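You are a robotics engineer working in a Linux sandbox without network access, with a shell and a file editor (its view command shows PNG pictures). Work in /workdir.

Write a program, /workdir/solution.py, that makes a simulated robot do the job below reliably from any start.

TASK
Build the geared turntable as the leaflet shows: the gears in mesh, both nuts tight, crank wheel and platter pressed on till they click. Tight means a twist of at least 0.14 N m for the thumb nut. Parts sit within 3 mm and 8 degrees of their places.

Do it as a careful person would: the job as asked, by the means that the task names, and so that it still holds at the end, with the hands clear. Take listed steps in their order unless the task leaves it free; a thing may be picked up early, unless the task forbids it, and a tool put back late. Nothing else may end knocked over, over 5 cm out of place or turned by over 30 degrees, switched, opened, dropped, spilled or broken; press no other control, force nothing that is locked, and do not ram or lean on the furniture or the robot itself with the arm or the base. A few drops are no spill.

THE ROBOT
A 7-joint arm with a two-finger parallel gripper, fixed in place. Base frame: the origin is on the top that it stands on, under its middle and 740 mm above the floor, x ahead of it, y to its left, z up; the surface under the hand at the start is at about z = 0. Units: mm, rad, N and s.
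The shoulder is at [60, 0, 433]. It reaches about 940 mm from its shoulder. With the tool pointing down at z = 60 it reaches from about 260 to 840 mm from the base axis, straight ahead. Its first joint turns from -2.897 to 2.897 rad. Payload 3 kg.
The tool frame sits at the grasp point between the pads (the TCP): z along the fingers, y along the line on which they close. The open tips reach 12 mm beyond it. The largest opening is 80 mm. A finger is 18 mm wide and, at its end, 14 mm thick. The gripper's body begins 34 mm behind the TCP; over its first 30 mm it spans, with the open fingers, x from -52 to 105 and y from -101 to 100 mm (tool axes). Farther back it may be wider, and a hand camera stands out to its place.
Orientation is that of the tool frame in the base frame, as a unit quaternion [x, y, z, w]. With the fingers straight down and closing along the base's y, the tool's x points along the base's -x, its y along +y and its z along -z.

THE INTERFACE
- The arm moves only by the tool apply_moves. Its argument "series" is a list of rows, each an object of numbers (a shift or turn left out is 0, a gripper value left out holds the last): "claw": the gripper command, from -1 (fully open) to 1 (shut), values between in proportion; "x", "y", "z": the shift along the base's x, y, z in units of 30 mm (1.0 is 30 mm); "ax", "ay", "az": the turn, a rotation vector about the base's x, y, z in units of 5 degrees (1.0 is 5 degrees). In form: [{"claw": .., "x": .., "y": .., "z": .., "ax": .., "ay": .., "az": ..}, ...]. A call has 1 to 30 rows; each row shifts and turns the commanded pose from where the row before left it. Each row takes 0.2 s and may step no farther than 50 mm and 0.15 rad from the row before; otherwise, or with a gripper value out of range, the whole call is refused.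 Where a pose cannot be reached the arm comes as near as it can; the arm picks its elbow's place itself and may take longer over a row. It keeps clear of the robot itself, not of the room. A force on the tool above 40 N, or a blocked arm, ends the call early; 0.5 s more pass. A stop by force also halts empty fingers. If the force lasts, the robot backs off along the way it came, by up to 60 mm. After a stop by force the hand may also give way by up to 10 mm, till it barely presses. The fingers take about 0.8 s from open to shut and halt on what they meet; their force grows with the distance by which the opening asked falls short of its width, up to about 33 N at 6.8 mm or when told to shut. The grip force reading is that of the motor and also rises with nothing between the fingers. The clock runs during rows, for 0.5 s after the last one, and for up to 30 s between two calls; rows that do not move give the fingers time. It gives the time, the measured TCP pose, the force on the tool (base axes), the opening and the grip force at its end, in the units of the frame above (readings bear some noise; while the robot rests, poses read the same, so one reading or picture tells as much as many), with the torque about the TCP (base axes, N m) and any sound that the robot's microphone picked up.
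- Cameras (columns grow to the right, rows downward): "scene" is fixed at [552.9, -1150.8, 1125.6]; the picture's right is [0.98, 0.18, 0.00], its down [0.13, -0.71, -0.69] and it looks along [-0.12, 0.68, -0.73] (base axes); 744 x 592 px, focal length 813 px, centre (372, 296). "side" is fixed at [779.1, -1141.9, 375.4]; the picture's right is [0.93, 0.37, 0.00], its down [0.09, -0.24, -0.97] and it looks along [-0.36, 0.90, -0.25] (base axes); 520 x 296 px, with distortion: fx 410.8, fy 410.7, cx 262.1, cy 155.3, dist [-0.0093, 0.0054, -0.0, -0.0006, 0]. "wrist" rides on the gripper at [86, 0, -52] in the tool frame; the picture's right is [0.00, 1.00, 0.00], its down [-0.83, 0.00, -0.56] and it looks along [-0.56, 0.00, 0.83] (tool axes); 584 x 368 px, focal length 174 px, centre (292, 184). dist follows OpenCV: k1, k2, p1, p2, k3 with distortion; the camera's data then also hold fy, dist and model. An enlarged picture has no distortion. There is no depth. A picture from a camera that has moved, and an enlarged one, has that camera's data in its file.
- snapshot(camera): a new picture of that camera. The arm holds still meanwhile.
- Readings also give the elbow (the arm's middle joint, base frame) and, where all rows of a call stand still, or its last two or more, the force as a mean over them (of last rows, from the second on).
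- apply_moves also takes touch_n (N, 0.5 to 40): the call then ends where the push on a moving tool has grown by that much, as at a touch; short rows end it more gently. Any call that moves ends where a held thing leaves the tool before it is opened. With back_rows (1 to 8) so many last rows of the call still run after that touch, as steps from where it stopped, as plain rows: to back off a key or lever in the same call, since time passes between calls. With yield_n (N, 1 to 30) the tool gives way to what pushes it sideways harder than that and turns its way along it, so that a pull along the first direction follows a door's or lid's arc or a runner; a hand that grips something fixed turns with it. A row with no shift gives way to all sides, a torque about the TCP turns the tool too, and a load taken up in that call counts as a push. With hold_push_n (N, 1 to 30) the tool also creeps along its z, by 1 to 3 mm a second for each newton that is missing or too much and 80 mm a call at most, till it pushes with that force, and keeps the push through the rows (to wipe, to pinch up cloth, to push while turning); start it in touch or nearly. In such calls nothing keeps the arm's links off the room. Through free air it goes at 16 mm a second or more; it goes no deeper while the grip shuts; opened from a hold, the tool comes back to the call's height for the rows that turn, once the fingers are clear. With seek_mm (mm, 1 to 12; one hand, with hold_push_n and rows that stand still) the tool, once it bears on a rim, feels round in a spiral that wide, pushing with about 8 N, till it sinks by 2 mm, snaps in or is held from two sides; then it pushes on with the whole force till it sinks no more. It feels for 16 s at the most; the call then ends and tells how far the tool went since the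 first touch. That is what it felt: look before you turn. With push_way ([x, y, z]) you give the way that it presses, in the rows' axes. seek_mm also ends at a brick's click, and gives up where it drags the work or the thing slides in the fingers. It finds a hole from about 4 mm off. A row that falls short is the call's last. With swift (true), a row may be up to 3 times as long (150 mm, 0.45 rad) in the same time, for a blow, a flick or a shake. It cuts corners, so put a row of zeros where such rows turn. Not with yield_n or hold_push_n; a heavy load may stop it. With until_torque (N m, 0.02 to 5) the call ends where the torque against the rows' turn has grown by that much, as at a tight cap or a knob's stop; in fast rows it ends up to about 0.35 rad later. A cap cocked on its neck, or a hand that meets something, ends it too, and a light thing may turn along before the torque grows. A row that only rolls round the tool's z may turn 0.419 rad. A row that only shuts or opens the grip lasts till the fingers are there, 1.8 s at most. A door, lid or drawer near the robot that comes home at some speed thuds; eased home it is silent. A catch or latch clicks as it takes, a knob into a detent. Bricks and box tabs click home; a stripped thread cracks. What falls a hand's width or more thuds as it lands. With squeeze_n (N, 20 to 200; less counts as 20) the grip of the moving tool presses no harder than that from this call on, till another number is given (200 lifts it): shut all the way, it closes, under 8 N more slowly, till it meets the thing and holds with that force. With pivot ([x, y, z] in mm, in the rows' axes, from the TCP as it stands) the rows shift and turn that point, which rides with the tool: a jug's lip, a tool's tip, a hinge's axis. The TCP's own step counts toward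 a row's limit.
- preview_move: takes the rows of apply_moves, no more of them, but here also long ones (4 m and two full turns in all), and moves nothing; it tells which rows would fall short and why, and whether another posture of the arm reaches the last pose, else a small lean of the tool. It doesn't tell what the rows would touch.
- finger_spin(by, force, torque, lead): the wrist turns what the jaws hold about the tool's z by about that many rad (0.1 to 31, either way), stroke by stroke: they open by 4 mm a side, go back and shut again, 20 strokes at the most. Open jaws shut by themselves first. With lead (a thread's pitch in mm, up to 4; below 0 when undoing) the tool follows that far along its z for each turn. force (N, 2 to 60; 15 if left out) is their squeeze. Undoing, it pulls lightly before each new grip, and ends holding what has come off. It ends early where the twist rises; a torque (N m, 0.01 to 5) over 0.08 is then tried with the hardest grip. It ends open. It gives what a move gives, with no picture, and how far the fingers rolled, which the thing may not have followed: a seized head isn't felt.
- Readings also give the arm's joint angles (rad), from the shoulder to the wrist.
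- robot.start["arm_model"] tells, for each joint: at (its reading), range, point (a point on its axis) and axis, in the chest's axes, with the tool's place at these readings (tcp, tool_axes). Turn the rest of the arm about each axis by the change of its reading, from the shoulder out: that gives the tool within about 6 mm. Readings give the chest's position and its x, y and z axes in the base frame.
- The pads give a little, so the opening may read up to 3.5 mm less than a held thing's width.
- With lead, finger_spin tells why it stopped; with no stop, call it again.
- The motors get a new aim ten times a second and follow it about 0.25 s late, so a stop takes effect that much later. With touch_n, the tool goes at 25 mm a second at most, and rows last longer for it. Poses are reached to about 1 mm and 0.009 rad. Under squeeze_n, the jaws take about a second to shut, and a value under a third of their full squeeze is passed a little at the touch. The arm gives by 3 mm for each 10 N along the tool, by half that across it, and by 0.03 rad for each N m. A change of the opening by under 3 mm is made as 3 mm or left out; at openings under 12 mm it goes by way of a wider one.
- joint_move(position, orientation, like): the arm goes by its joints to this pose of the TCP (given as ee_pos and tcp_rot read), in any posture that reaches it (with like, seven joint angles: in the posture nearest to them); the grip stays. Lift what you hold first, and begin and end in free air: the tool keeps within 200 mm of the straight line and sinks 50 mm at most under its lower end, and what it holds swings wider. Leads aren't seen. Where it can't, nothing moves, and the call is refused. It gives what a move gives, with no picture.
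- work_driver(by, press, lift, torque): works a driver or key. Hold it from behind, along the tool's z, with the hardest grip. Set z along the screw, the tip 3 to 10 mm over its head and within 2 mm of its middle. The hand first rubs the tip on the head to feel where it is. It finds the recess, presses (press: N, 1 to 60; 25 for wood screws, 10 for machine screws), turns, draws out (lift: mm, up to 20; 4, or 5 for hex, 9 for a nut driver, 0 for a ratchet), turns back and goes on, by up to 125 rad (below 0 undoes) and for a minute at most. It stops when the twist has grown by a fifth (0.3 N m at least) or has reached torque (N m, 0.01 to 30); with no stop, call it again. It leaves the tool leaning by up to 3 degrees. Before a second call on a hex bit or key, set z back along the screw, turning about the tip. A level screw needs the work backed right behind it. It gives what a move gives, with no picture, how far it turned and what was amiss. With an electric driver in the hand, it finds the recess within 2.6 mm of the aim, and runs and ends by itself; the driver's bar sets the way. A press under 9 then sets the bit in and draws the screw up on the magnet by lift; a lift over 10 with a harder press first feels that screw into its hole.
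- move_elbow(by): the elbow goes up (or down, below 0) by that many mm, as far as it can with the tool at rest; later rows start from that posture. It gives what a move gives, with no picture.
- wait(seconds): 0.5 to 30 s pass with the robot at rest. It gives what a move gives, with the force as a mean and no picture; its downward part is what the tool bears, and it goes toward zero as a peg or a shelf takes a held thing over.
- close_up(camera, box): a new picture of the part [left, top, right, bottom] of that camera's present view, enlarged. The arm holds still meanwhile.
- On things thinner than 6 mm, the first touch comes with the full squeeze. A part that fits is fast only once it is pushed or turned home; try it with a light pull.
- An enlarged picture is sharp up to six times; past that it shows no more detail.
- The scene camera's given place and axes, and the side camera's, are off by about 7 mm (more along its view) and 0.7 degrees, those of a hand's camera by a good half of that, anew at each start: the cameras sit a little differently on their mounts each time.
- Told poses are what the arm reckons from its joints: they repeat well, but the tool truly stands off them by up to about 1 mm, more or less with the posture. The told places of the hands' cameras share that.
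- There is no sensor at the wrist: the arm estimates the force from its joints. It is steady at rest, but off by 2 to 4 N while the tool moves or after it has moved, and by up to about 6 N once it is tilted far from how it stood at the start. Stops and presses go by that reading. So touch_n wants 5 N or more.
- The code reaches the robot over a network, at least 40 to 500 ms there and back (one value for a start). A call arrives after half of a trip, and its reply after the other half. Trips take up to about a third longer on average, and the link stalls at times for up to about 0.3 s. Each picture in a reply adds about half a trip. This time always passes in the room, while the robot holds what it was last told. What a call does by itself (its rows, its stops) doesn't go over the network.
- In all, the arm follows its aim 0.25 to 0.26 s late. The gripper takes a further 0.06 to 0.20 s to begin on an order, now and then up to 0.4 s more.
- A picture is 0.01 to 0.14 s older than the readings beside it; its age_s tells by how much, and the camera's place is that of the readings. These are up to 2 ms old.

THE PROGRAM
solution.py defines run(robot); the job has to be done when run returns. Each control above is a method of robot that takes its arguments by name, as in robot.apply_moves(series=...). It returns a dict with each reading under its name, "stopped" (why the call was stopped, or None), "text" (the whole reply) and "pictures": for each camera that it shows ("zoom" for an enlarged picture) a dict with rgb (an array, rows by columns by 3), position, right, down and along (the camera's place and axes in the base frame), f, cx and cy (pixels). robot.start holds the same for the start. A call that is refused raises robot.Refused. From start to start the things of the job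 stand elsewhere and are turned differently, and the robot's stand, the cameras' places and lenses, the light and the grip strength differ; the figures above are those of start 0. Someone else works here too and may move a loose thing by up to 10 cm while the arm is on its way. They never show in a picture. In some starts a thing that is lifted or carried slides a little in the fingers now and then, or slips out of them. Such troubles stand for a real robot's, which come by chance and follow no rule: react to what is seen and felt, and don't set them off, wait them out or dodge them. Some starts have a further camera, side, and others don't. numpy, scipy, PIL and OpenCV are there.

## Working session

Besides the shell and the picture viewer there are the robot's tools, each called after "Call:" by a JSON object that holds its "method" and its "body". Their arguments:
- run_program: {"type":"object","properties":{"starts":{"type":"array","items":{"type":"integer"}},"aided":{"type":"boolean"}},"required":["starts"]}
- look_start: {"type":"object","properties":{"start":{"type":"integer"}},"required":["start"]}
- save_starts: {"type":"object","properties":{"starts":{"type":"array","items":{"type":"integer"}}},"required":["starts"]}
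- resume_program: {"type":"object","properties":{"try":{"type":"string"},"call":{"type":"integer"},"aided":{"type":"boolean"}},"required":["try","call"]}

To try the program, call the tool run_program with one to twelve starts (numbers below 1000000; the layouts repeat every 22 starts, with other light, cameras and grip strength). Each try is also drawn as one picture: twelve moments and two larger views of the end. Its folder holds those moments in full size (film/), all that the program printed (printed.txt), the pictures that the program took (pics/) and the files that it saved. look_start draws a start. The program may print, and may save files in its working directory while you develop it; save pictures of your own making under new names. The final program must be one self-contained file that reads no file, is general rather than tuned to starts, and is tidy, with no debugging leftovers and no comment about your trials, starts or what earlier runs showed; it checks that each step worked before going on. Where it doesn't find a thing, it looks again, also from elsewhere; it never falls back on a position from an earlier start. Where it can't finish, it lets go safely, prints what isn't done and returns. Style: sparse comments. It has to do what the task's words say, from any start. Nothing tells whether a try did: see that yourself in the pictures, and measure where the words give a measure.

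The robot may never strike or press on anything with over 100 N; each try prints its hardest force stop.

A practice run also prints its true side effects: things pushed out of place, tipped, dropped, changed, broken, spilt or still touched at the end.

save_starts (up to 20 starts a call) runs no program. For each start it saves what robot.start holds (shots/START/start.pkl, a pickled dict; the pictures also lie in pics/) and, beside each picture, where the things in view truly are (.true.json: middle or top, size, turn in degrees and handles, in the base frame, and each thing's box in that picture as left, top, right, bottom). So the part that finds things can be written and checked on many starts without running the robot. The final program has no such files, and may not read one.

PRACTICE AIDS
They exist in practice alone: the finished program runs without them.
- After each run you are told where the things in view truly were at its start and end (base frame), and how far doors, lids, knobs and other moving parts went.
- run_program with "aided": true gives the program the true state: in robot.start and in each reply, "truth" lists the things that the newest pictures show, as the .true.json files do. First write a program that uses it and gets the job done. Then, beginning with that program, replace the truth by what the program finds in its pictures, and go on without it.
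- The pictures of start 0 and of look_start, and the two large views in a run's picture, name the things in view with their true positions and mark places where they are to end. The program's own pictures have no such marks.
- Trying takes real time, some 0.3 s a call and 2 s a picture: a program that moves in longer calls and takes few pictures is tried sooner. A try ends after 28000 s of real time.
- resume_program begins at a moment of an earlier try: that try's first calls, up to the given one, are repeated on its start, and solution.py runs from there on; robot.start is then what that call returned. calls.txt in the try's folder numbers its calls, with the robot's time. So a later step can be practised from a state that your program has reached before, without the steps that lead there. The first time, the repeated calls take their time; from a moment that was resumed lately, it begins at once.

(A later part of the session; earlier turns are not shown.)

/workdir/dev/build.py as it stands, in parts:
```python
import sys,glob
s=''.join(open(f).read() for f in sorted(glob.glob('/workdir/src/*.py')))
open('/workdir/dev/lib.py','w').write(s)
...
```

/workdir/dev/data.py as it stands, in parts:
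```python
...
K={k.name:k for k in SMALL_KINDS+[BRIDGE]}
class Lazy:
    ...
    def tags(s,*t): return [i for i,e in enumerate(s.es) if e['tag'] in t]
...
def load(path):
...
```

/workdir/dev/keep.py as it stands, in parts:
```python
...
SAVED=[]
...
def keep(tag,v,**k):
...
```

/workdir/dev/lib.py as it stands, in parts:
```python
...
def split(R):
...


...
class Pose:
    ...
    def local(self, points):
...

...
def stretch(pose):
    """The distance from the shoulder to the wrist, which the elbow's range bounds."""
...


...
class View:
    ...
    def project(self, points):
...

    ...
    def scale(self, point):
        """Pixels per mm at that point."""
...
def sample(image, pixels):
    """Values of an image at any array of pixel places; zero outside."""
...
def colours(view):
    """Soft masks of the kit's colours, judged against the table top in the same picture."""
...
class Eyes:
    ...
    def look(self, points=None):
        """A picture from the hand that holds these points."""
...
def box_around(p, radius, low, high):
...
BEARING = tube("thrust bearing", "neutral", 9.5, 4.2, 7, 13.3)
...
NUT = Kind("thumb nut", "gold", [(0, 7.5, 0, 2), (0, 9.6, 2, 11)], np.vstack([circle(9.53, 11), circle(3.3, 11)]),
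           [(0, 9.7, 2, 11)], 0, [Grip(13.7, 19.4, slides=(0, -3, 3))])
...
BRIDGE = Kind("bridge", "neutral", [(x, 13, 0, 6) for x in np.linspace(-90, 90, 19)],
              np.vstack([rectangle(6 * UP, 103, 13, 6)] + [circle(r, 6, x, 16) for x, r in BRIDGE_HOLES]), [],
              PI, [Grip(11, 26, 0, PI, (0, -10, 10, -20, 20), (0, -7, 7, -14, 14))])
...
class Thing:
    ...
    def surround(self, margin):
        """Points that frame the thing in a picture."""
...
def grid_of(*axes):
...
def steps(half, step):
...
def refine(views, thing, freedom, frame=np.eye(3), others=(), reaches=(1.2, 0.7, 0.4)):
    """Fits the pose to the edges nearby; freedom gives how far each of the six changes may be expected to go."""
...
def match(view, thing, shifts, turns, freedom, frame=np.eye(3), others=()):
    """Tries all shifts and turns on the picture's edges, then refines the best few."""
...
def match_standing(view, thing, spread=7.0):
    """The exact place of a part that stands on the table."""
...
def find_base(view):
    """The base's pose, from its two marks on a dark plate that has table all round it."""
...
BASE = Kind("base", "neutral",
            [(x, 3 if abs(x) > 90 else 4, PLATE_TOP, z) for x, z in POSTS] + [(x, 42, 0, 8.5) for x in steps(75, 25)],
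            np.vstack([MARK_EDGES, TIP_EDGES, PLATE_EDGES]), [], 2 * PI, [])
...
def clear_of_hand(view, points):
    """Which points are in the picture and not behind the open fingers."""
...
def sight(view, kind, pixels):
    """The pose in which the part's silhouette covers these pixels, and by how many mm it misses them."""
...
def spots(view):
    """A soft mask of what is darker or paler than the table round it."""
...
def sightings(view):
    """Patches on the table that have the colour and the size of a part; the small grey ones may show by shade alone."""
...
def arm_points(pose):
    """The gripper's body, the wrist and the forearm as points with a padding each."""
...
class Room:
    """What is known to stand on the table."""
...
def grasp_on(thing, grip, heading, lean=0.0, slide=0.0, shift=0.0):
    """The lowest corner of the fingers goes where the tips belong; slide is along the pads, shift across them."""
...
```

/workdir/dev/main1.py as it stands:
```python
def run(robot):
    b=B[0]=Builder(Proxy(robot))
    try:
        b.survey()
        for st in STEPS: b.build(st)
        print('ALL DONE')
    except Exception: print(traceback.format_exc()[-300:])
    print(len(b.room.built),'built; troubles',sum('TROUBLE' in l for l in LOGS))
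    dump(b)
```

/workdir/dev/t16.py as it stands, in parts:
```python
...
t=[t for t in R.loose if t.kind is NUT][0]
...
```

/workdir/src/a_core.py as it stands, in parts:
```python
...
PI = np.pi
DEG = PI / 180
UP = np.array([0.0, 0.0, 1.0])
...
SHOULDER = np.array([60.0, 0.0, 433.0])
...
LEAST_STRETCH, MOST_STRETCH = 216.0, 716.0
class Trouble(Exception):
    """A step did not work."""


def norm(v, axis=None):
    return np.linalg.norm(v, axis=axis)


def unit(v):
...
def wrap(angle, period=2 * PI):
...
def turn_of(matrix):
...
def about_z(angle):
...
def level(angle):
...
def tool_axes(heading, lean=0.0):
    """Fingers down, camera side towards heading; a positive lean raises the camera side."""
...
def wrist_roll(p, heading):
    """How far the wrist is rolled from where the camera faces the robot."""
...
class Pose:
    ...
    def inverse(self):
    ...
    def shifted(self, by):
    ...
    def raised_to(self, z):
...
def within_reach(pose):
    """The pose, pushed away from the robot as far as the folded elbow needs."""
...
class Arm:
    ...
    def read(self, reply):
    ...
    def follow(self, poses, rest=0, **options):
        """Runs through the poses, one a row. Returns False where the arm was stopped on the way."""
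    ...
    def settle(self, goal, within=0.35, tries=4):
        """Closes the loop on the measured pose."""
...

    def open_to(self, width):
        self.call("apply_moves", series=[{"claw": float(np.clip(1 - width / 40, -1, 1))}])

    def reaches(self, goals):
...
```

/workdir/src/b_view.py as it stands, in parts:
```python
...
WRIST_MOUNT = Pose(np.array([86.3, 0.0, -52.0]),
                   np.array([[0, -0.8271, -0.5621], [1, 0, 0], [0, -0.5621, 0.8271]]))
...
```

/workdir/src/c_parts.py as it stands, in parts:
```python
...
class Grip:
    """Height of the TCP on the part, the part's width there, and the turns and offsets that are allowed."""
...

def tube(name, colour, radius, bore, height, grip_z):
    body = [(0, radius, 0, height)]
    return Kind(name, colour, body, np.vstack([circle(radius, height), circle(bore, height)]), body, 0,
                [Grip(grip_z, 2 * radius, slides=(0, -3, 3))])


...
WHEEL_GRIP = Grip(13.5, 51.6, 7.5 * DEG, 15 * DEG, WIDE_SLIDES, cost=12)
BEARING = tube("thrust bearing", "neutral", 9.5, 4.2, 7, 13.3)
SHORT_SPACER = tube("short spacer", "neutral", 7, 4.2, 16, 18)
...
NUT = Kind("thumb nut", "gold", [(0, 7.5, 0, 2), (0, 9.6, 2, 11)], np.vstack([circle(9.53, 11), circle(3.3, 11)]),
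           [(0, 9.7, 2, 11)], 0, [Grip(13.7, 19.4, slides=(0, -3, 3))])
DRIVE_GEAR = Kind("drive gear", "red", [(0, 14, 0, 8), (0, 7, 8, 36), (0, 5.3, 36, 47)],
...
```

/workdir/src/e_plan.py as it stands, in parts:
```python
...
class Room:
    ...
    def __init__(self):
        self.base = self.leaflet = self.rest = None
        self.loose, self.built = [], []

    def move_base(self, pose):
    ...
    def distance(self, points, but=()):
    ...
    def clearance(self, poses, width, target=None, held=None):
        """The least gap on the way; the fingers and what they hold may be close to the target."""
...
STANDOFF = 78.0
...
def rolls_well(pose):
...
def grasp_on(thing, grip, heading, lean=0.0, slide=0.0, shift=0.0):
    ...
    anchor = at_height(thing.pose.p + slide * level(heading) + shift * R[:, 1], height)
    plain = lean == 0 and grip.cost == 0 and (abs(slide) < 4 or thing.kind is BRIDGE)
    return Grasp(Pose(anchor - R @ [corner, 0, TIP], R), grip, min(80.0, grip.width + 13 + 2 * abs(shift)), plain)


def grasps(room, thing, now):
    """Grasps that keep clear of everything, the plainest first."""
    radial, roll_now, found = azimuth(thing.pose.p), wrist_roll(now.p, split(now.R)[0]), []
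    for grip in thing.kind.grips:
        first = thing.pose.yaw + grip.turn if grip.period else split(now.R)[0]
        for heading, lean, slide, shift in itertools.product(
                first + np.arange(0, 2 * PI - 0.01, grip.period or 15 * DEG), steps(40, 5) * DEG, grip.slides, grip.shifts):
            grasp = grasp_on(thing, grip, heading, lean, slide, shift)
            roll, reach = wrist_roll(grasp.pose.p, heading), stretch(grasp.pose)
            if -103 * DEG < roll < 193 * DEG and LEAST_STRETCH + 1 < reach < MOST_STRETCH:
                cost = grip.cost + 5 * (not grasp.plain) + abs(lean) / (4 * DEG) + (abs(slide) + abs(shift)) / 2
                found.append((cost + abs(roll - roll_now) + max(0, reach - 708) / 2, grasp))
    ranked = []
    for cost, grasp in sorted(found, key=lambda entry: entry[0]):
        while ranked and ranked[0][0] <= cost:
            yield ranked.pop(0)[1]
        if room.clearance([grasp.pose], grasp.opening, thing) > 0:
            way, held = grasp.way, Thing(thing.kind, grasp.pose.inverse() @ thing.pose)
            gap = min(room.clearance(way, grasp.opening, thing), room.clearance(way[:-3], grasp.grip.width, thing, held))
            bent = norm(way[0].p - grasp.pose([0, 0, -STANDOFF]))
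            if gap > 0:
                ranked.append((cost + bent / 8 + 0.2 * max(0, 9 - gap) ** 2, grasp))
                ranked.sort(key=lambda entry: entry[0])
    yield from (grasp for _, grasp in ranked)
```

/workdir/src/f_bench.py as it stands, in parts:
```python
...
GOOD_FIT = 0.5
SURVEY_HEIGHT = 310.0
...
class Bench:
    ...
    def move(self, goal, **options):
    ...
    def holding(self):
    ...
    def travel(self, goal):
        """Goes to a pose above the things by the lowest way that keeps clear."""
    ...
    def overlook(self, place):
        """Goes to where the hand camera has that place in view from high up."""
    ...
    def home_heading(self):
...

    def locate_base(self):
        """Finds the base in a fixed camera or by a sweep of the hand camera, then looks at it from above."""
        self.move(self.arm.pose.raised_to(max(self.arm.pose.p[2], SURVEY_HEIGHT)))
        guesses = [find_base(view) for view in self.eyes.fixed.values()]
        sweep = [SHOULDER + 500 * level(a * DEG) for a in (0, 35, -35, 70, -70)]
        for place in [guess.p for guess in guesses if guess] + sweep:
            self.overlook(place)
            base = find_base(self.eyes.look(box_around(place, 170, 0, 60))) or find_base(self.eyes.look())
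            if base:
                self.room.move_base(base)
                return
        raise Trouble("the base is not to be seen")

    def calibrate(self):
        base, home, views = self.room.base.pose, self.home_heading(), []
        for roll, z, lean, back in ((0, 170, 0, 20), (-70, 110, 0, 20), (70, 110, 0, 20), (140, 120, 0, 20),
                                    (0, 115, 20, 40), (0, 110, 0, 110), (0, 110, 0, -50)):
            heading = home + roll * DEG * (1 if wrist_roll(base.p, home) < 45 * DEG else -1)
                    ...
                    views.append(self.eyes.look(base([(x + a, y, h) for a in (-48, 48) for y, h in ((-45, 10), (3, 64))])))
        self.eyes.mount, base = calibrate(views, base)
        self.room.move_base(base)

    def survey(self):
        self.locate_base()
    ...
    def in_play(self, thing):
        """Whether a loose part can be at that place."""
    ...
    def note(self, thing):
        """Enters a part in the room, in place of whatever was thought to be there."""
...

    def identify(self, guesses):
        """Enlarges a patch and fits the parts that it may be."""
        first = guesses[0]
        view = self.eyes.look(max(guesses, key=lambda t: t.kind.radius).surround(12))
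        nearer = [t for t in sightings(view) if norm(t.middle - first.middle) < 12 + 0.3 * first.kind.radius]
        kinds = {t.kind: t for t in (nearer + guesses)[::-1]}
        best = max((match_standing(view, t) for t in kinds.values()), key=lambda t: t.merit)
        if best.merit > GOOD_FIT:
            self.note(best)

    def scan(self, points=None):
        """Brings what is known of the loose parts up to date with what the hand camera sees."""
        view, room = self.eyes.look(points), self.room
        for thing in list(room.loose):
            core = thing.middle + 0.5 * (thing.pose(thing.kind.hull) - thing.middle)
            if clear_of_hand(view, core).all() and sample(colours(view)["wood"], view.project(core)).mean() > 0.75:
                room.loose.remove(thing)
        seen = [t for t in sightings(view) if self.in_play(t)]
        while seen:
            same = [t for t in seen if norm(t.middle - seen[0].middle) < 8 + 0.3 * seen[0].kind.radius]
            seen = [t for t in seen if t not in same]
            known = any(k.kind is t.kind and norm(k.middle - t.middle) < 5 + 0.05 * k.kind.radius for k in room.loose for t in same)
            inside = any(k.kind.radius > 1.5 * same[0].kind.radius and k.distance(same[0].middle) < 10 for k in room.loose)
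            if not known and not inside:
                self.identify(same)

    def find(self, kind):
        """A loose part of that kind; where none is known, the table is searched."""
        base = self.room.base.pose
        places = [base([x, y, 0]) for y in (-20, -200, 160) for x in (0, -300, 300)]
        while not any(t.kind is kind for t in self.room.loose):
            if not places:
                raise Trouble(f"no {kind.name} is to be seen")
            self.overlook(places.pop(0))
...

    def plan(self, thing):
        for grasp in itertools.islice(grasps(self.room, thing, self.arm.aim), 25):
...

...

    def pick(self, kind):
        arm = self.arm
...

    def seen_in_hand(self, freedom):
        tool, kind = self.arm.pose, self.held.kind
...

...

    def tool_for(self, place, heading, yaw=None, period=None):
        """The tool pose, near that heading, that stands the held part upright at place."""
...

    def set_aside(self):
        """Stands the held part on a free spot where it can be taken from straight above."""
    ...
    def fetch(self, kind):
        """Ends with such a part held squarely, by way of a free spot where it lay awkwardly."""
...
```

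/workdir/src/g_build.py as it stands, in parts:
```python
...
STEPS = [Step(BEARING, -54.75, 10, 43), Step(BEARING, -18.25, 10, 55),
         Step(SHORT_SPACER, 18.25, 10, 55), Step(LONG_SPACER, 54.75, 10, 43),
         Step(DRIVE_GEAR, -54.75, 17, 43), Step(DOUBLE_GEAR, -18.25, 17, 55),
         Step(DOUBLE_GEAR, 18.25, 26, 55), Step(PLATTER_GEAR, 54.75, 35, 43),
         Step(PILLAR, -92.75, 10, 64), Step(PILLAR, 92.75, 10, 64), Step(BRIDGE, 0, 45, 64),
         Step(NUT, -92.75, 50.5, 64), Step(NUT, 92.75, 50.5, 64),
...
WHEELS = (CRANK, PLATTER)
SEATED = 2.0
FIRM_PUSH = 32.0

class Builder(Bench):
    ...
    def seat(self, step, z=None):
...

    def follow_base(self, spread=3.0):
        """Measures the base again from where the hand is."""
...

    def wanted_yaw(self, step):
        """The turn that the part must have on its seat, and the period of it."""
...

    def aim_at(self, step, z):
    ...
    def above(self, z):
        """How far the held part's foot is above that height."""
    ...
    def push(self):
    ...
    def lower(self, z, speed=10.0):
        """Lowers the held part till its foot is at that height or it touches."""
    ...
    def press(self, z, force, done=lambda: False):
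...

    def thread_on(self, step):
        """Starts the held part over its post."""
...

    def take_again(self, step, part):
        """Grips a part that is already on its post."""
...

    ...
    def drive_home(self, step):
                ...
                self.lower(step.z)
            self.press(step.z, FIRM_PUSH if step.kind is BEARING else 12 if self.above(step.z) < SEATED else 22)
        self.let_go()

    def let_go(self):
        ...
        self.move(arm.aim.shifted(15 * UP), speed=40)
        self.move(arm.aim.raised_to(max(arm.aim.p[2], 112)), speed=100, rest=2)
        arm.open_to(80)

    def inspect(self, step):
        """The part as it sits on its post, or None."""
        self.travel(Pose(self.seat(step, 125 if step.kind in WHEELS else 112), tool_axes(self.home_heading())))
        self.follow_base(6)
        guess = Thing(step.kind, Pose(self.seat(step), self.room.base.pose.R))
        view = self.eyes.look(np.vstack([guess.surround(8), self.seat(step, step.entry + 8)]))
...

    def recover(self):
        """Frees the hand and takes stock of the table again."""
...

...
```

```bash
cd /workdir; python3 - <<'E'
def sub(p,old,new,cnt=1):
    s=open(p).read(); assert old in s,(p,old[:60]); open(p,'w').write(s.replace(old,new,cnt))
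def span(p,a,b,new):
    s=open(p).read(); i=s.index(a); j=s.index(b,i) if b else len(s); open(p,'w').write(s[:i]+new+s[j:])
A,E_,F,G='src/a_core.py','src/e_plan.py','src/f_bench.py','src/g_build.py'
sub(A,'''    def open_to(self, width):''','''    def unwind(self):
        """Rolls the wrist away from the ends of its range."""
        roll, (low, high) = self.reply["joint angles"][6], self.robot.start["arm_model"]["range"][6]
        by = np.clip(roll, low + 0.7, high - 0.7) - roll
        if abs(by) > 0.05:
            self.follow([Pose(self.aim.p, self.aim.R @ about_z(by * k / 7)) for k in range(1, 8)], rest=1)

    def open_to(self, width):''')
sub(E_,"grip.period or 15 * DEG), steps(40, 5) * DEG","grip.period or 7.5 * DEG), steps(55, 5) * DEG")
span(F,"    def locate_base(self):","    def calibrate(self):",'''    def locate_base(self):
        """Finds the base in a fixed camera or by a sweep of the hand camera, then looks at it from above."""
        if self.room.base:
            guesses = [self.room.base.pose]
        else:
            self.move(self.arm.pose.raised_to(max(self.arm.pose.p[2], SURVEY_HEIGHT)))
            guesses = [find_base(view) for view in self.eyes.fixed.values()]
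        sweep = [SHOULDER + 500 * level(a * DEG) for a in (0, 35, -35, 70, -70)]
        for place in [guess.p for guess in guesses if guess] + sweep:
            self.overlook(place)
            base = find_base(self.eyes.look(box_around(place, 170, 0, 60))) or find_base(self.eyes.look())
            if base:
                self.room.move_base(base.raised_to(self.room.level))
                return
        raise Trouble("the base is not to be seen")

''')
sub(F,'''        self.eyes.mount, base = calibrate(views, base)
        self.room.move_base(base)
''','''        self.eyes.mount, base = calibrate(views, base)
        self.room.move_base(base)
        self.room.level = base.p[2]
''')
sub(E_,"        self.loose, self.built = [], []\n","        self.loose, self.built, self.level = [], [], 0.0\n")
span(F,"    def identify(self, guesses):","    def find(self, kind):",'''    def identify(self, guesses):
        """Enlarges a patch and fits the parts that it may be."""
        first = guesses[0]
        view = self.eyes.look(max(guesses, key=lambda t: t.kind.radius).surround(12))
        nearer = [t for t in sightings(view) if norm(t.middle - first.middle) < 12 + 0.3 * first.kind.radius]
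        kinds = {t.kind: t for t in (nearer or guesses)[::-1]}
        fits = [(match_standing(view, Thing(t.kind, t.pose.shifted(self.room.level * UP))), t.merit) for t in kinds.values()]
        best, _ = max(fits, key=lambda fit: fit[0].merit + 0.2 * fit[1])
        if best.merit > GOOD_FIT:
            self.note(best)

    def scan(self, points=None):
        """Brings what is known of the loose parts up to date with what the hand camera sees."""
        view, room = self.eyes.look(points), self.room
        bare = np.minimum(colours(view)["wood"], 1 - spots(view))
        for thing in list(room.loose):
            core = thing.middle + 0.5 * (thing.pose(thing.kind.hull) - thing.middle)
            if clear_of_hand(view, core).all() and sample(bare, view.project(core)).mean() > 0.75:
                room.loose.remove(thing)

        def is_at(thing, sighting):
            apart = norm(view.project(thing.middle) - view.project(sighting.middle)) / view.scale(thing.middle)
            return thing.kind.colour == sighting.kind.colour and apart < 5 + 0.05 * thing.kind.radius

        seen = [t for t in sightings(view) if self.in_play(t)]
        while seen:
            same = [t for t in seen if norm(t.middle - seen[0].middle) < 8 + 0.3 * seen[0].kind.radius]
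            seen = [t for t in seen if t not in same]
            inside = any(k.kind.radius > 1.5 * same[0].kind.radius and k.distance(same[0].middle) < 10 for k in room.loose)
            if not inside and not any(is_at(k, t) for k in room.loose for t in same):
                self.identify(same)

''')
sub(F,'''raise Trouble(f"no {kind.name} is to be seen")''','''raise Missing(f"no {kind.name} is to be seen")''')
sub(A,'''    """A step did not work."""
''','''    """A step did not work."""


class Missing(Trouble):
    """A thing was looked for in vain."""
''')
span(F,"    def plan(self, thing):","    def pick(self, kind):",'''    def can_take(self, grasp):
        way = grasp.way
        return self.arm.reaches([within_reach(way[0].raised_to(max(way[0].p[2], self.arm.aim.p[2]))), way[0], way[3], way[-1]])

    def line_up(self, kind):
        """Brings the open hand over a part of that kind, as seen from there."""
        room = self.room
        for _ in range(6):
            thing = self.find(kind)
            grasp = next(filter(self.can_take, itertools.islice(grasps(room, thing, self.arm.aim), 40)), None)
            if not grasp:
                raise Trouble(f"the {kind.name} can't be reached")
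            self.travel(grasp.way[0])
            self.arm.open_to(80)
            self.scan(box_around(thing.pose.p, 130, 0, 30))
            view = self.eyes.look(thing.surround(9))
            fit = match_standing(view, thing)
            room.loose = [t for t in room.loose if t is not thing]
            if fit.merit > GOOD_FIT:
                self.note(fit)
                twist = about_z(wrap(fit.pose.yaw - thing.pose.yaw, grasp.grip.period) if grasp.grip.period else 0)
                grasp.pose = Pose(fit.pose.p + twist @ (grasp.pose.p - thing.pose.p), twist @ grasp.pose.R)
                if room.clearance(grasp.way, grasp.opening, fit) > 0 and self.can_take(grasp):
                    return fit, grasp, view
        raise Trouble(f"the {kind.name} does not stay in view")

''')
span(F,"    def seen_in_hand(self, freedom):","    def tool_for(",'''    def seen_in_hand(self, freedom, search=False):
        tool, kind = self.arm.pose, self.held.kind
        guess = Thing(kind, tool @ self.held.pose)
        freedom = np.multiply(freedom, [1, 1, 1, 1, 1, kind.period > 0])
        view = self.eyes.look(guess.surround(8))
        fit = refine([view], guess, freedom, tool.R, reaches=(1.5, 0.8, 0.4))
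        if search and fit.merit < self.held.merit - 0.12:
            slid = match(view, guess, grid_of(steps(6, 0.6), [0], np.arange(-7, 13, 0.6)),
                         grid_of([0], steps(15 * DEG, 3 * DEG), [0]), freedom, tool.R)
            fit = slid if slid.merit > fit.merit + 0.08 else fit
        return Thing(kind, tool.inverse() @ fit.pose, fit.merit)

    def check_hold(self):
        """Follows a slide in the fingers; one view can't tell small shifts along its line of sight."""
        now = self.seen_in_hand([1.5, 0.7, 1.5, 0.02, 0.05, 0.05], search=True) if self.holding() else None
        if not now or now.merit < 0.45:
            raise Trouble("the part is not where it was gripped")
        slide, sight_line = now.middle - self.held.middle, unit(now.middle - self.eyes.mount.p)
        doubt = np.clip(slide[0] / sight_line[0], -1.3, 1.3) * sight_line
        if norm(slide - doubt) > 0.7 or norm(turn_of(now.pose.R @ self.held.pose.R.T)) > 2 * DEG:
            self.held = Thing(now.kind, now.pose.shifted(-doubt), now.merit)

''')
span(G,"    def follow_base(self, spread=3.0):","    def wanted_yaw(",'''    def fit_base(self, spread):
        room = self.room
        view = self.eyes.look(room.base.pose(grid_of([-98, 98], [-40, 5], [10, 64])))
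        others = room.built + ([Thing(self.held.kind, self.arm.pose @ self.held.pose)] if self.held else [])
        return match(view, room.base, grid_of(steps(spread, 0.7), steps(spread, 0.7), [0]),
                     grid_of([0], [0], steps(spread / 150, 0.006)), [0.7, 0.7, 0, 0, 0, 0.003], others=others)

    def view_seat(self, step):
        """Brings the empty hand over the seat and measures the base from there."""
        for _ in range(4):
            self.travel(Pose(self.seat(step, 125 if step.kind in WHEELS else 112), tool_axes(self.home_heading())))
            fit = self.fit_base(6)
            if fit.merit < 0.35:
                self.locate_base()
                continue
            ends = [(-90, 0, 0), (90, 0, 0)]
            change = norm(fit.pose(ends) - self.room.base.pose(ends), axis=1).max()
            self.room.move_base(fit.pose)
            if change < 2.5:
                return
        raise Trouble("the base can't be measured")

''')
span(G,"    def thread_on(self, step):","    def take_again(",'''    def seek(self, width):
        """Feels round for the hole under a light push."""
        self.arm.follow([self.arm.aim], rest=1, hold_push_n=10, seek_mm=width, push_way=[0, 0, -1])

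    def thread_on(self, step):
        """Starts the held part over its post."""
        arm = self.arm
        self.travel(self.aim_at(step, step.entry + 16))
        for _ in range(3):
            self.check_hold()
            if self.fit_base(0).merit < 0.2:
                raise Trouble("the base is not where it was")
            over = self.aim_at(step, step.entry + 3)
            self.move(over, speed=40, rest=2)
            arm.settle(over)
            self.tare = arm.force[2]
            self.lower(step.entry - 6, speed=5)
            if self.above(step.entry) > -STARTED:
                self.seek(4)
            if self.above(step.entry) < -STARTED:
                self.on_post = True
                return
            self.take_off(step)
        raise Trouble(f"the {step.kind.name} does not find its post")

    def take_off(self, step):
        self.move(self.arm.aim.shifted(-self.above(step.entry + 16) * UP), speed=25, rest=2)
        self.on_post = False

''')
sub(G,"SEATED = 2.0\n","STARTED, SEATED = 3.8, 2.0\n")
sub(G,'''            self.press(step.z, FIRM_PUSH if step.kind is BEARING else 12 if self.above(step.z) < SEATED else 22)
''','''            if step.kind is BRIDGE and self.above(step.z) > 4:
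                self.seek(2)
                self.lower(step.z)
            self.press(step.z, FIRM_PUSH if step.kind is BEARING else 12 if self.above(step.z) < SEATED else 22)
            if step.kind is not BEARING and self.above(step.z) > 4:
                self.take_off(step)
                raise Trouble(f"the {step.kind.name} sticks on its post")
''')
sub(G,'''speed=100, rest=2)
        arm.open_to(80)
''','''speed=100, rest=2)
        arm.unwind()
        arm.open_to(80)
''')
sub(G,'''        self.travel(Pose(self.seat(step, 125 if step.kind in WHEELS else 112), tool_axes(self.home_heading())))
        self.follow_base(6)
''','')
span(G,"    def recover(self):",None,'''    def free_hand(self):
        self.arm.aim = self.arm.pose
        if self.holding() and not self.on_post:
            self.set_aside()
        elif self.grasp:
            self.let_go()
        self.grasp = None

    def recover(self):
        """Frees the hand and takes stock of the table again."""
        self.free_hand()
        self.overlook(self.room.base.pose.p)
        self.scan()

    def build(self, step):
        """Works at a step till the part is seen on its seat and, if it has to be, fastened."""
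        self.fast, self.arm.heard = step.kind not in (NUT, *WHEELS), ""
        troubles, upset, tried = [], False, False
        while len(troubles) < 12 and sum(isinstance(t, Missing) for t in troubles) < 2:
            try:
                if upset:
                    self.recover()
                for _ in range(5):
                    self.view_seat(step)
                    part = self.inspect(step) if tried else None
                    if part and self.fast and part.pose.p[2] - self.seat(step)[2] < SEATED:
                        self.room.built.append(part)
                        return
                    if part:
                        self.take_again(step, part)
                    else:
                        self.fetch(step.kind)
                        tried = True
                        self.thread_on(step)
                    self.drive_home(step)
                raise Trouble(f"the {step.kind.name} does not get to its seat")
            except Trouble as trouble:
                troubles.append(trouble)
                upset = True
        raise troubles[-1]

    def withdraw(self):
        """Leaves the hand empty and well above the work."""
        for _ in range(3):
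            try:
                self.free_hand()
                self.move(self.arm.aim.raised_to(max(self.arm.aim.p[2], 200)), speed=100)
                return
            except Trouble as trouble:
                print(f"While clearing the hand: {trouble}.")
''')
open('src/h_run.py','w').write('''

def run(robot):
    builder = Builder(robot)
    try:
        builder.survey()
        for step in STEPS:
            builder.build(step)
        print("The turntable is built.")
    except Trouble as trouble:
        left = ", ".join(step.kind.name for step in STEPS[len(builder.room.built):])
        print(f"Stopped because {trouble}. Not done: {left}.")
    builder.withdraw()
''')
E
cat > dev/t21.py <<'E'
from data import *
import collections
R=collections.defaultdict(list)
for r in('027_start0','027_start3','027_start5'):
    d=load(r);V=d['views'];last=None
    for i in V.tags('follow_base')[:48]:
        v=V[i]
        if not v.held: 
            last=match(v,v.base,grid_of(steps(6,.7),steps(6,.7),[0]),grid_of([0],[0],steps(.04,.006)),[.7,.7,0,0,0,.003],others=v.built);continue
        if last is None: continue
        o=v.built+[Thing(v.held.kind,v.tool@v.held.pose)];out=[]
        for sh in([0,0,0],[5,0,0],[0,5,0],[20,0,0],[0,-20,0],[30,30,0]):
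            out.append(match(v,Thing(BASE,last.pose.shifted(last.pose.R@sh)),np.zeros((1,3)),np.zeros((1,3)),[.7,.7,0,0,0,.003],others=o).merit)
        print(r[-1],i,v.held.kind.name,np.round(out,2))
E
python3 dev/build.py; python3 dev/t21.py; python3 dev/t16.py | sed -n 5,7p
```

```text
0 63 thrust bearing [0.57 0.44 0.17 0.3  0.07 0.  ]
0 74 short spacer [0.63 0.48 0.22 0.39 0.02 0.  ]
0 84 long spacer [0.72 0.52 0.26 0.39 0.06 0.09]
0 94 drive gear [0.41 0.34 0.13 0.27 0.   0.04]
0 117 double gear [0.6  0.52 0.21 0.29 0.03 0.02]
0 126 double gear [0.69 0.61 0.27 0.4  0.01 0.02]
0 135 platter gear [0.74 0.56 0.24 0.51 0.03 0.02]
0 145 pillar [0.46 0.39 0.12 0.29 0.06 0.  ]
0 155 pillar [0.83 0.62 0.27 0.39 0.09 0.02]
0 164 bridge [0.57 0.5  0.48 0.43 0.06 0.  ]
0 166 bridge [0.65 0.64 0.25 0.58 0.05 0.  ]
0 168 bridge [0.62 0.6  0.27 0.55 0.05 0.  ]
0 181 bridge [0.61 0.57 0.48 0.44 0.03 0.04]
3 72 thrust bearing [0.55 0.41 0.19 0.28 0.04 0.01]
3 88 short spacer [0.62 0.51 0.27 0.41 0.01 0.02]
3 102 long spacer [0.67 0.51 0.26 0.47 0.03 0.05]
3 141 drive gear [0.4  0.34 0.15 0.26 0.01 0.09]
3 152 double gear [0.61 0.56 0.23 0.29 0.02 0.08]
3 167 double gear [0.7  0.61 0.32 0.4  0.   0.09]
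3 177 platter gear [0.7  0.54 0.29 0.5  0.04 0.06]
3 188 pillar [0.42 0.33 0.19 0.22 0.03 0.03]
3 198 pillar [0.77 0.58 0.21 0.35 0.14 0.01]
3 207 bridge [0.59 0.54 0.3  0.39 0.05 0.04]
3 216 thumb nut [0.35 0.26 0.12 0.2  0.12 0.03]
3 225 thumb nut [0.37 0.31 0.12 0.22 0.13 0.03]
5 63 thrust bearing [0.57 0.43 0.17 0.29 0.04 0.  ]
5 73 short spacer [0.64 0.48 0.28 0.39 0.   0.03]
5 102 long spacer [0.7  0.53 0.27 0.43 0.05 0.08]
5 111 drive gear [0.46 0.41 0.13 0.36 0.03 0.05]
5 120 double gear [0.6  0.51 0.23 0.28 0.06 0.04]
5 129 double gear [0.67 0.59 0.34 0.39 0.05 0.02]
5 138 platter gear [0.73 0.57 0.25 0.5  0.06 0.03]
5 148 pillar [0.42 0.37 0.18 0.24 0.02 0.  ]
5 158 pillar [0.82 0.63 0.3  0.36 0.1  0.03]
5 167 bridge [0.57 0.5  0.26 0.38 0.04 0.02]
5 169 bridge [0.68 0.6  0.37 0.43 0.08 0.02]
5 178 thumb nut [0.39 0.3  0.12 0.22 0.11 0.  ]
[Grasp(pose=Pose(p=array([825.58, 306.34,  16.42]), R=array([[-0.39, -0.88,  0.28],
       [-0.72,  0.48,  0.5 ],
       [-0.57,  0.  , -0.82]])), grip=Grip(z=13.7, width=19.4, turn=0.0, period=0.0, slides=(0, -3, 3), shifts=(0,), cost=0.0), opening=32.4, plain=np.False_)]
```

```bash
cd /workdir; cat >> dev/t16.py <<'E'
import time;t0=time.time()
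for g in itertools.islice(grasps(R,t,now),12): print('G',round(split(g.pose.R)[0]/DEG),round(norm(split(g.pose.R)[1])/DEG),round(stretch(g.pose)),round(R.clearance(g.way,g.opening,t),1),round(time.time()-t0,1))
E
python3 dev/t16.py | grep ^G; python3 dev/t9.py 2>&1 | cut -c1-330
```

```text
G -119 35 713 0.3 0.6
0 3.0 True (array([-9.,  2.,  0.]), 0) bridge r562 l0 h-17 c9 o[-0.  7.]; platter r829 l25 h0 c25
1 3.7 True  thrust be r787 l10 h44 c9; platter g r212 l0 h111 c11; bridge r520 l0 h-38 c4 o[  0. -14.]; platter r829 l25 h3 c25
2 4.0 True  thrust be r230 l0 h-3 c10; bridge r613 l0 h38 c15 o[0. 0.]
3 4.3 True  short spa r779 l5 h-1 c14; long spac r786 l10 h1 c24; drive gea r209 l0 h-12 c10; double ge r196 l15 h1 c17; bridge r568 l0 h-26 c8 o[-0.  7.]; platter r834 l25 h4 c25
4 3.9 True  bridge r547 l0 h-31 c11 o[0. 0.]; crank whe r197 l15 h-1 c11
5 3.4 True  double ge r289 l0 h-53 c4; bridge r524 l0 h-16 c12 o[0. 0.]; thumb nut r829 l35 h39 c1
6 3.6 True  drive gea r219 l0 h12 c14; pillar r830 l25 h0 c15; bridge r575 l0 h-51 c17 o[0. 0.]
7 3.9 True  double ge r797 l10 h3 c34; bridge r541 l0 h-17 c10 o[-0. -7.]; thumb nut r265 l20 h169 c9; crank whe r777 l5 h3 c15
8 3.2 True  drive gea r827 l20 h-1 c15; bridge r529 l0 h19 c4 o[ 0. 14.]; crank whe r848 l30 h-19 c8
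9 5.4 True  short spa r214 l0 h-46 c8; long spac r222 l0 h11 c13; platter g r799 l10 h-2 c22; pillar r225 l20 h-18 c8; bridge r442 l0 h-8 c10 o[0. 0.]; crank whe r796 l10 h3 c14
10 3.0 True (array([-5., -0.,  0.]), 0) thrust be r813 l25 h35 c8; bridge r579 l0 h-48 c4 o[ 0. 14.]; thumb nut r792 l10 h-2 c23
11 3.3 True  double ge r199 l15 h-7 c8; bridge r520 l0 h-68 c17 o[0. 0.]
12 2.9 True (array([ 8., -3.,  0.]), 1) thrust be r789 l10 h1 c36; double ge r267 l15 h161 c9; pillar r792 l10 h-14 c8; bridge r501 l0 h-5 c13 o[0. 0.]
13 3.0 True  double ge r164 l25 h-10 c12; double ge r203 l15 h6 c12; bridge r460 l0 h-41 c23 o[0. 0.]; platter r794 l10 h-2 c32
14 3.1 True  double ge r228 l0 h37 c18; bridge r557 l0 h-11 c23 o[0. 0.]; platter r793 l10 h0 c32
15 3.4 True (array([ 9., -5.,  0.]), 1) platter g r202 l0 h19 c9; pillar r784 l5 h-1 c26; bridge r595 l0 h-36 c9 o[  0. -14.]
16 3.0 True  double ge r268 l30 h-19 c12; pillar r837 l25 h2 c22; bridge r568 l0 h-57 c10 o[-0.  7.]; platter r795 l10 h-2 c32
17 3.9 True  platter g r200 l0 h-28 c11; bridge r493 l0 h-28 c11 o[0. 0.]; thumb nut r802 l15 h2 c31
18 3.0 True  bridge r497 l0 h-40 c6 o[10.  7.]
19 2.9 True (array([12., -1.,  0.]), -1) bridge r571 l0 h-18 c13 o[0. 0.]; platter r831 l25 h2 c25
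20 3.0 True (array([-7.,  1.,  0.]), 0) double ge r202 l20 h-5 c8; bridge r563 l0 h-38 c10 o[-0. 14.]; thumb nut r798 l15 h-1 c31
21 3.3 True  bridge r513 l0 h-40 c6 o[ -0. -14.]; crank whe r204 l30 h-32 c10
```

```bash
cd /workdir; cat > dev/t16.py <<'E'
from data import *
d=load('027_start5')
R=Room();R.base=Thing(BASE,d['base']);R.leaflet=Pose(*d['leaflet'])
R.loose=[Thing(K[n],Pose(p,r)) for n,p,r in d['loose']];R.built=[Thing(K[n],Pose(p,r)) for n,p,r in d['built']]
t=[t for t in R.loose if t.kind is NUT][0]
for i in d['views'].tags('scan')[:3]:
    print([x for x in d['views'][i].truth if x['name']=='leaflet'])
print(R.leaflet([0,92,0]),R.leaflet.yaw/DEG)
for h in np.arange(225,270,7.5):
  for lean in (-55,-50,-45,-40,-35,-30):
    g=grasp_on(t,NUT.grips[0],h*DEG,lean*DEG)
    if stretch(g.pose)<722:
        out=[]
        for p in (g.way[-1],g.way[3],g.way[0]):
            a=arm_points(p);gp=np.minimum(R.distance(a[:,:3]),a[:,2])-a[:,3]-2;k=gp.argmin();out.append((round(gp[k]),p.local(a[k,:3]).round().tolist()))
        print(h,lean,round(stretch(g.pose)),out)
E
python3 dev/t16.py
```

```text
[]
[]
[]
[544.79 430.91   0.  ] -2.4980496989092957
225.0 -55 704 [(-39, [109.0, -13.0, -63.0]), (-24, [109.0, 13.0, -63.0]), (-6, [68.0, 56.0, -210.0])]
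225.0 -50 701 [(-29, [109.0, -13.0, -63.0]), (-11, [109.0, 13.0, -63.0]), (16, [71.0, 51.0, -210.0])]
225.0 -45 700 [(-18, [96.0, -13.0, -50.0]), (1, [75.0, 46.0, -210.0]), (29, [96.0, 13.0, -50.0])]
225.0 -40 701 [(-15, [-0.0, 94.0, -34.0]), (2, [-19.0, 94.0, -34.0]), (31, [96.0, 13.0, -50.0])]
225.0 -35 704 [(-14, [0.0, 94.0, -34.0]), (-1, [-19.0, 94.0, -34.0]), (37, [-19.0, 94.0, -34.0])]
225.0 -30 709 [(-15, [9.0, 94.0, -34.0]), (-5, [-19.0, 94.0, -34.0]), (32, [-19.0, 94.0, -34.0])]
232.5 -55 706 [(-39, [109.0, -13.0, -63.0]), (-24, [109.0, 13.0, -63.0]), (2, [58.0, 66.0, -210.0])]
232.5 -50 704 [(-29, [109.0, -13.0, -63.0]), (-11, [109.0, 13.0, -63.0]), (21, [109.0, -13.0, -63.0])]
232.5 -45 704 [(-18, [96.0, -13.0, -50.0]), (1, [96.0, 13.0, -50.0]), (37, [96.0, -13.0, -50.0])]
232.5 -40 705 [(-10, [-19.0, 94.0, -34.0]), (12, [96.0, 13.0, -50.0]), (44, [96.0, 13.0, -50.0])]
232.5 -35 708 [(-10, [-19.0, 94.0, -34.0]), (9, [-19.0, 94.0, -34.0]), (44, [96.0, 13.0, -50.0])]
232.5 -30 713 [(-12, [-10.0, 94.0, -34.0]), (5, [-19.0, 94.0, -34.0]), (43, [-19.0, 94.0, -34.0])]
240.0 -55 711 [(-39, [109.0, -13.0, -63.0]), (-24, [109.0, 13.0, -63.0]), (5, [109.0, -13.0, -63.0])]
240.0 -50 710 [(-29, [109.0, -13.0, -63.0]), (-11, [109.0, 13.0, -63.0]), (21, [109.0, -13.0, -63.0])]
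240.0 -45 710 [(-18, [96.0, -13.0, -50.0]), (1, [96.0, 13.0, -50.0]), (37, [96.0, -13.0, -50.0])]
240.0 -40 711 [(-9, [96.0, -13.0, -50.0]), (12, [96.0, 13.0, -50.0]), (51, [96.0, -13.0, -50.0])]
240.0 -35 714 [(-3, [-19.0, 94.0, -34.0]), (20, [-19.0, 94.0, -34.0]), (58, [96.0, 13.0, -50.0])]
240.0 -30 718 [(-6, [-19.0, 94.0, -34.0]), (15, [-19.0, 94.0, -34.0]), (55, [-19.0, 94.0, -34.0])]
247.5 -55 719 [(-39, [109.0, -13.0, -63.0]), (-24, [109.0, 13.0, -63.0]), (5, [109.0, -13.0, -63.0])]
247.5 -50 718 [(-29, [109.0, -13.0, -63.0]), (-11, [109.0, 13.0, -63.0]), (21, [109.0, -13.0, -63.0])]
247.5 -45 718 [(-18, [96.0, -13.0, -50.0]), (1, [96.0, 13.0, -50.0]), (37, [96.0, -13.0, -50.0])]
247.5 -40 719 [(-9, [96.0, -13.0, -50.0]), (12, [96.0, 13.0, -50.0]), (51, [96.0, -13.0, -50.0])]
247.5 -35 721 [(0, [96.0, -13.0, -50.0]), (23, [96.0, 13.0, -50.0]), (64, [96.0, -13.0, -50.0])]
```

```bash
cd /workdir; cat > dev/ed.py <<'E'
def sub(p,old,new,cnt=1):
    s=open(p).read(); assert old in s,(p,old[:60]); open(p,'w').write(s.replace(old,new,cnt))
def span(p,a,b,new):
    s=open(p).read(); i=s.index(a); j=s.index(b,i) if b else len(s); open(p,'w').write(s[:i]+new+s[j:])
A,B_,C,D,E_,F,G,H=['/workdir/src/'+n for n in 'a_core.py b_view.py c_parts.py d_site.py e_plan.py f_bench.py g_build.py h_run.py'.split()]
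E
python3 - <<'E'
import sys; sys.path.insert(0,'dev')
from ed import *
span(E_,"def grasps(room, thing, now):",None,'''def grasps(room, thing, now):
    """Grasps that keep clear of everything, the plainest first."""
    roll_now, options, ranked = wrist_roll(now.p, split(now.R)[0]), [], []
    for grip in thing.kind.grips:
        first = thing.pose.yaw + grip.turn if grip.period else split(now.R)[0]
        for heading in first + np.arange(0, 2 * PI - 0.01, grip.period or 7.5 * DEG):
            roll = abs(wrist_roll(thing.pose.p, heading) - roll_now)
            options += [(grip.cost + roll + abs(lean) / (4 * DEG) + (abs(slide) + abs(shift)) / 2, grip, heading, lean, slide, shift)
                        for lean, slide, shift in itertools.product(steps(55, 5) * DEG, grip.slides, grip.shifts)]
    for cost, *option in sorted(options, key=lambda entry: entry[0]):
        while ranked and ranked[0][0] <= cost:
            yield ranked.pop(0)[1]
        grasp = grasp_on(thing, *option)
        reach = stretch(grasp.pose)
        if LEAST_STRETCH + 1 < reach < MOST_STRETCH and rolls_well(grasp.pose) and room.clearance([grasp.pose], grasp.opening, thing) > 0:
            way, held = grasp.way, Thing(thing.kind, grasp.pose.inverse() @ thing.pose)
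            gap = min(room.clearance(way, grasp.opening, thing), room.clearance(way[:-3], grasp.grip.width, thing, held))
            bent = norm(way[0].p - grasp.pose([0, 0, -STANDOFF]))
            if gap > 0:
                cost += 5 * (not grasp.plain) + max(0, reach - 708) / 2 + bent / 8 + 0.2 * max(0, 9 - gap) ** 2
                ranked = sorted(ranked + [(cost, grasp)], key=lambda entry: entry[0])
    yield from (grasp for _, grasp in ranked)
''')
sub(E_,"(abs(slide) < 4 or thing.kind is BRIDGE)","(abs(slide) + abs(shift) < 4 or thing.kind is BRIDGE)")
sub(C,"[Grip(13.7, 19.4, slides=(0, -3, 3))])","[Grip(13.7, 19.4, slides=(0, -3, 3), shifts=(0, -7, 7, -14, 14))])")
sub(C,'''def tube(name, colour, radius, bore, height, grip_z):''','''def tube(name, colour, radius, bore, height, grip_z, shifts=(0,)):''')
sub(C,"[Grip(grip_z, 2 * radius, slides=(0, -3, 3))])","[Grip(grip_z, 2 * radius, slides=(0, -3, 3), shifts=shifts)])")
sub(C,'''9.5, 4.2, 7, 13.3)''','''9.5, 4.2, 7, 13.3, (0, -7, 7, -14, 14))''')
E
python3 dev/build.py; python3 dev/t9.py 2>&1 | cut -c1-330 | sed -n '2,12p'
cat > dev/trace.py <<'E'
import traceback,time,sys
def trace(cls,name,fmt):
    f=getattr(cls,name)
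    def g(self,*a,**k):
        r=f(self,*a,**k)
        try: t=fmt(self,r,*a,**k)
        except Exception as e: t='FMT '+repr(e)
        if t: LOG(t)
        return r
    setattr(cls,name,g)
LOGS=[];B=[None];TRUTH=[None];NC=[0]
class Proxy:
    def __init__(s,r): s.r=r; s.start=r.start; s.Refused=r.Refused
    def __getattr__(s,n):
        def g(**k):
            NC[0]+=1; x=getattr(s.r,n)(**k)
            if x.get('pictures'): TRUTH[0]=x.get('truth')
            if n=='preview_move' and 'every row is in reach' not in x['text']: LOG('    preview '+x['text'][:170].replace('\n',' ')+f" q{np.round(B[0].arm.reply['joint angles'],2)}")
            return x
        return g
def LOG(t): LOGS.append(f"[{B[0].arm.reply['time']:.0f} c{NC[0]} v{len(SAVED)}] {t}")
def pv(P): return f'{P.p.round(1)} t{np.degrees(np.arcsin(P.R[:2,2])).round(1)} y{P.yaw/DEG:.1f}'
def tru(t):
    if not TRUTH[0]: return ''
    c=[e for e in TRUTH[0] if t.kind.name in e['name']]
    if not c: return ' T none'
    e=min(c,key=lambda e:norm(e['centre']-t.middle))
    return f" Terr{(t.middle-e['centre']).round(1)} y{e['yaw']:.0f} t{e['tilt']}"
KEYS={'stopped','text','time','ee_pos','tcp_rot','wrist_force','mean force','torque','gripper_width','grasp_force','joint angles','elbow','pictures','truth','chest position','chest axes',"joints allow a turn about the tool's z of"}
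def on_call(s,r,name,**k):
    x={a:b for a,b in r.items() if a not in KEYS and not a.startswith('stopped')}
    st=r['stopped'] and r['stopped'].replace('the force on the tool changed by as much as was asked','touch').replace('stopped in ','').split('; the commanded')[0][:150]
    if st or x or name!='apply_moves': return f"   {sys._getframe(3).f_code.co_name}/{sys._getframe(4).f_code.co_name} {name if name!='apply_moves' else ''} {st} {x or ''} p{s.pose.p} F{s.force.round()} w{s.width}"
trace(Arm,'call',on_call)
def on_look(s,v,*a):
    b=B[0];keep(sys._getframe(2).f_code.co_name,v,held=b.held and (b.held.kind.name,b.held.pose.p,b.held.pose.R),truth=TRUTH[0],base=b.room.base and (b.room.base.pose.p,b.room.base.pose.R),built=[(t.kind.name,t.pose.p,t.pose.R) for t in b.room.built],call=NC[0],loose=[(t.kind.name,t.pose.p,t.pose.R) for t in b.room.loose])
trace(Eyes,'look',on_look)
def ti(s,*a):
    Exception.__init__(s,*a); LOG('TROUBLE '+str(a[0])[:200]+' @'+'<'.join(f.name for f in traceback.extract_stack()[::-1][1:12] if f.name not in('g','run','<module>','_run_code','_run_module_as_main')))
Trouble.__init__=ti
trace(Bench,'calibrate',lambda s,r:f'CAL {(WRIST_MOUNT.inverse()@s.eyes.mount).p} {turn_of((WRIST_MOUNT.inverse()@s.eyes.mount).R)*1e3} base {pv(s.room.base.pose)}')
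trace(Bench,'survey',lambda s,r:f'SURVEY leaflet {s.room.leaflet and s.room.leaflet.p.round()} n={len(s.room.loose)} '+' '.join(f'{t.kind.name[:3]}{t.kind.name.split()[-1][:2]}:{t.merit:.2f}' for t in s.room.loose))
trace(Bench,'line_up',lambda s,r,k:f'LINEUP {k.name} {pv(r[0].pose)} m{r[0].merit:.2f} lean{norm(split(r[1].pose.R)[1])/DEG:.0f} plain{r[1].plain}'+tru(r[0]))
trace(Bench,'seen_in_hand',lambda s,r,*a,**k:f'  hand {pv(r.pose)} m{r.merit:.2f} was {s.held.pose.p.round(1)} w{s.arm.width}'+tru(Thing(r.kind,s.arm.pose@r.pose)))
trace(Bench,'set_aside',lambda s,r:f'ASIDE')
trace(Builder,'recover',lambda s,r:f'RECOVERED')
def fb(s,r,spread):
    c=s.room.base.pose.inverse()@r.pose; return f'  base{spread} {c.p[:2].round(2)} {c.yaw/DEG:.2f} m{r.merit:.2f}'
trace(Builder,'fit_base',fb)
trace(Builder,'lower',lambda s,r,z,**k:f'  lower {z}: {s.above(z):.1f} F{s.push():.0f}')
trace(Builder,'seek',lambda s,r,w:f'  SEEK foot{s.above(0):.1f} F{s.push():.0f}')
trace(Builder,'press',lambda s,r,z,f,*a:f'  press {z:.1f}: {s.above(z):.1f} F{s.push():.0f}/{f:.0f}')
trace(Builder,'tighten',lambda s,r:f'  TIGHT {r}')
trace(Builder,'inspect',lambda s,r,st:f'INSPECT {st.kind.name} '+(f'{(s.room.base.pose.local(r.pose.p)-[st.x,0,st.z]).round(2)} y{r.pose.yaw/DEG:.1f} m{r.merit:.2f}'+tru(r) if r else 'None'))
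def dump(b):
    open('log.txt','w').write('\n'.join(LOGS)+'\n')
    r=b.room
    pickle.dump(dict(views=SAVED,base=r.base and (r.base.pose.p,r.base.pose.R),mount=(b.eyes.mount.p,b.eyes.mount.R),leaflet=r.leaflet and (r.leaflet.p,r.leaflet.R),
        loose=[(t.kind.name,t.pose.p,t.pose.R) for t in r.loose],built=[(t.kind.name,t.pose.p,t.pose.R) for t in r.built]),open('data.pkl','wb'))
E
cat > dev/main1.py <<'E'
_run=run;_bi=Builder.__init__
def bi(s,robot): _bi(s,robot); B[0]=s
Builder.__init__=bi
def run(robot):
    try: _run(Proxy(robot))
    except Exception: print(traceback.format_exc()[-600:])
    print(len(B[0].room.built),'built; troubles',sum('TROUBLE' in l for l in LOGS),'t',B[0].arm.reply['time'])
    dump(B[0])
E
cat > dev/exp6.py <<'E'
_aim=Builder.aim_at
def aim(s,step,z):
    a=STEPS.index(step)*1.3
    return _aim(s,step,z).shifted(2.6*level(a))
Builder.aim_at=aim
E
python3 dev/build.py dev/keep.py dev/trace.py dev/main1.py dev/exp6.py; python3 -c "import solution"
```

```text
1 6.6 True  thrust be r787 l10 h44 c9; platter g r212 l0 h111 c11; bridge r520 l0 h-38 c4 o[  0. -14.]; platter r829 l25 h3 c25
2 2.8 True  thrust be r230 l0 h-3 c10; bridge r613 l0 h38 c15 o[0. 0.]
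3 9.7 True  short spa r779 l5 h-1 c14; long spac r786 l10 h1 c24; drive gea r209 l0 h-12 c10; double ge r196 l15 h1 c17; bridge r568 l0 h-26 c8 o[-0.  7.]; platter r834 l25 h4 c25
4 6.9 True  bridge r547 l0 h-31 c11 o[0. 0.]; crank whe r197 l15 h-1 c11
5 3.1 True  double ge r289 l0 h-53 c4; bridge r524 l0 h-16 c12 o[0. 0.]; thumb nut r829 l30 h46 c5
6 3.9 True  drive gea r219 l0 h12 c14; pillar r830 l25 h0 c15; bridge r575 l0 h-51 c17 o[0. 0.]
7 7.6 True  double ge r797 l10 h3 c34; bridge r541 l0 h-17 c10 o[-0. -7.]; thumb nut r265 l20 h169 c9; crank whe r777 l5 h3 c15
8 2.1 True  drive gea r827 l20 h-1 c15; bridge r529 l0 h19 c4 o[ 0. 14.]; crank whe r848 l30 h-19 c8
9 15.7 True  short spa r214 l0 h-46 c8; long spac r222 l0 h11 c13; platter g r799 l10 h-2 c22; pillar r225 l20 h-18 c8; bridge r442 l0 h-8 c10 o[0. 0.]; crank whe r796 l10 h3 c14
10 4.0 True (array([-5., -0.,  0.]), 0) thrust be r813 l25 h35 c8; bridge r579 l0 h-48 c4 o[ 0. 14.]; thumb nut r792 l10 h-2 c23
11 1.4 True  double ge r199 l15 h-7 c8; bridge r520 l0 h-68 c17 o[0. 0.]
```

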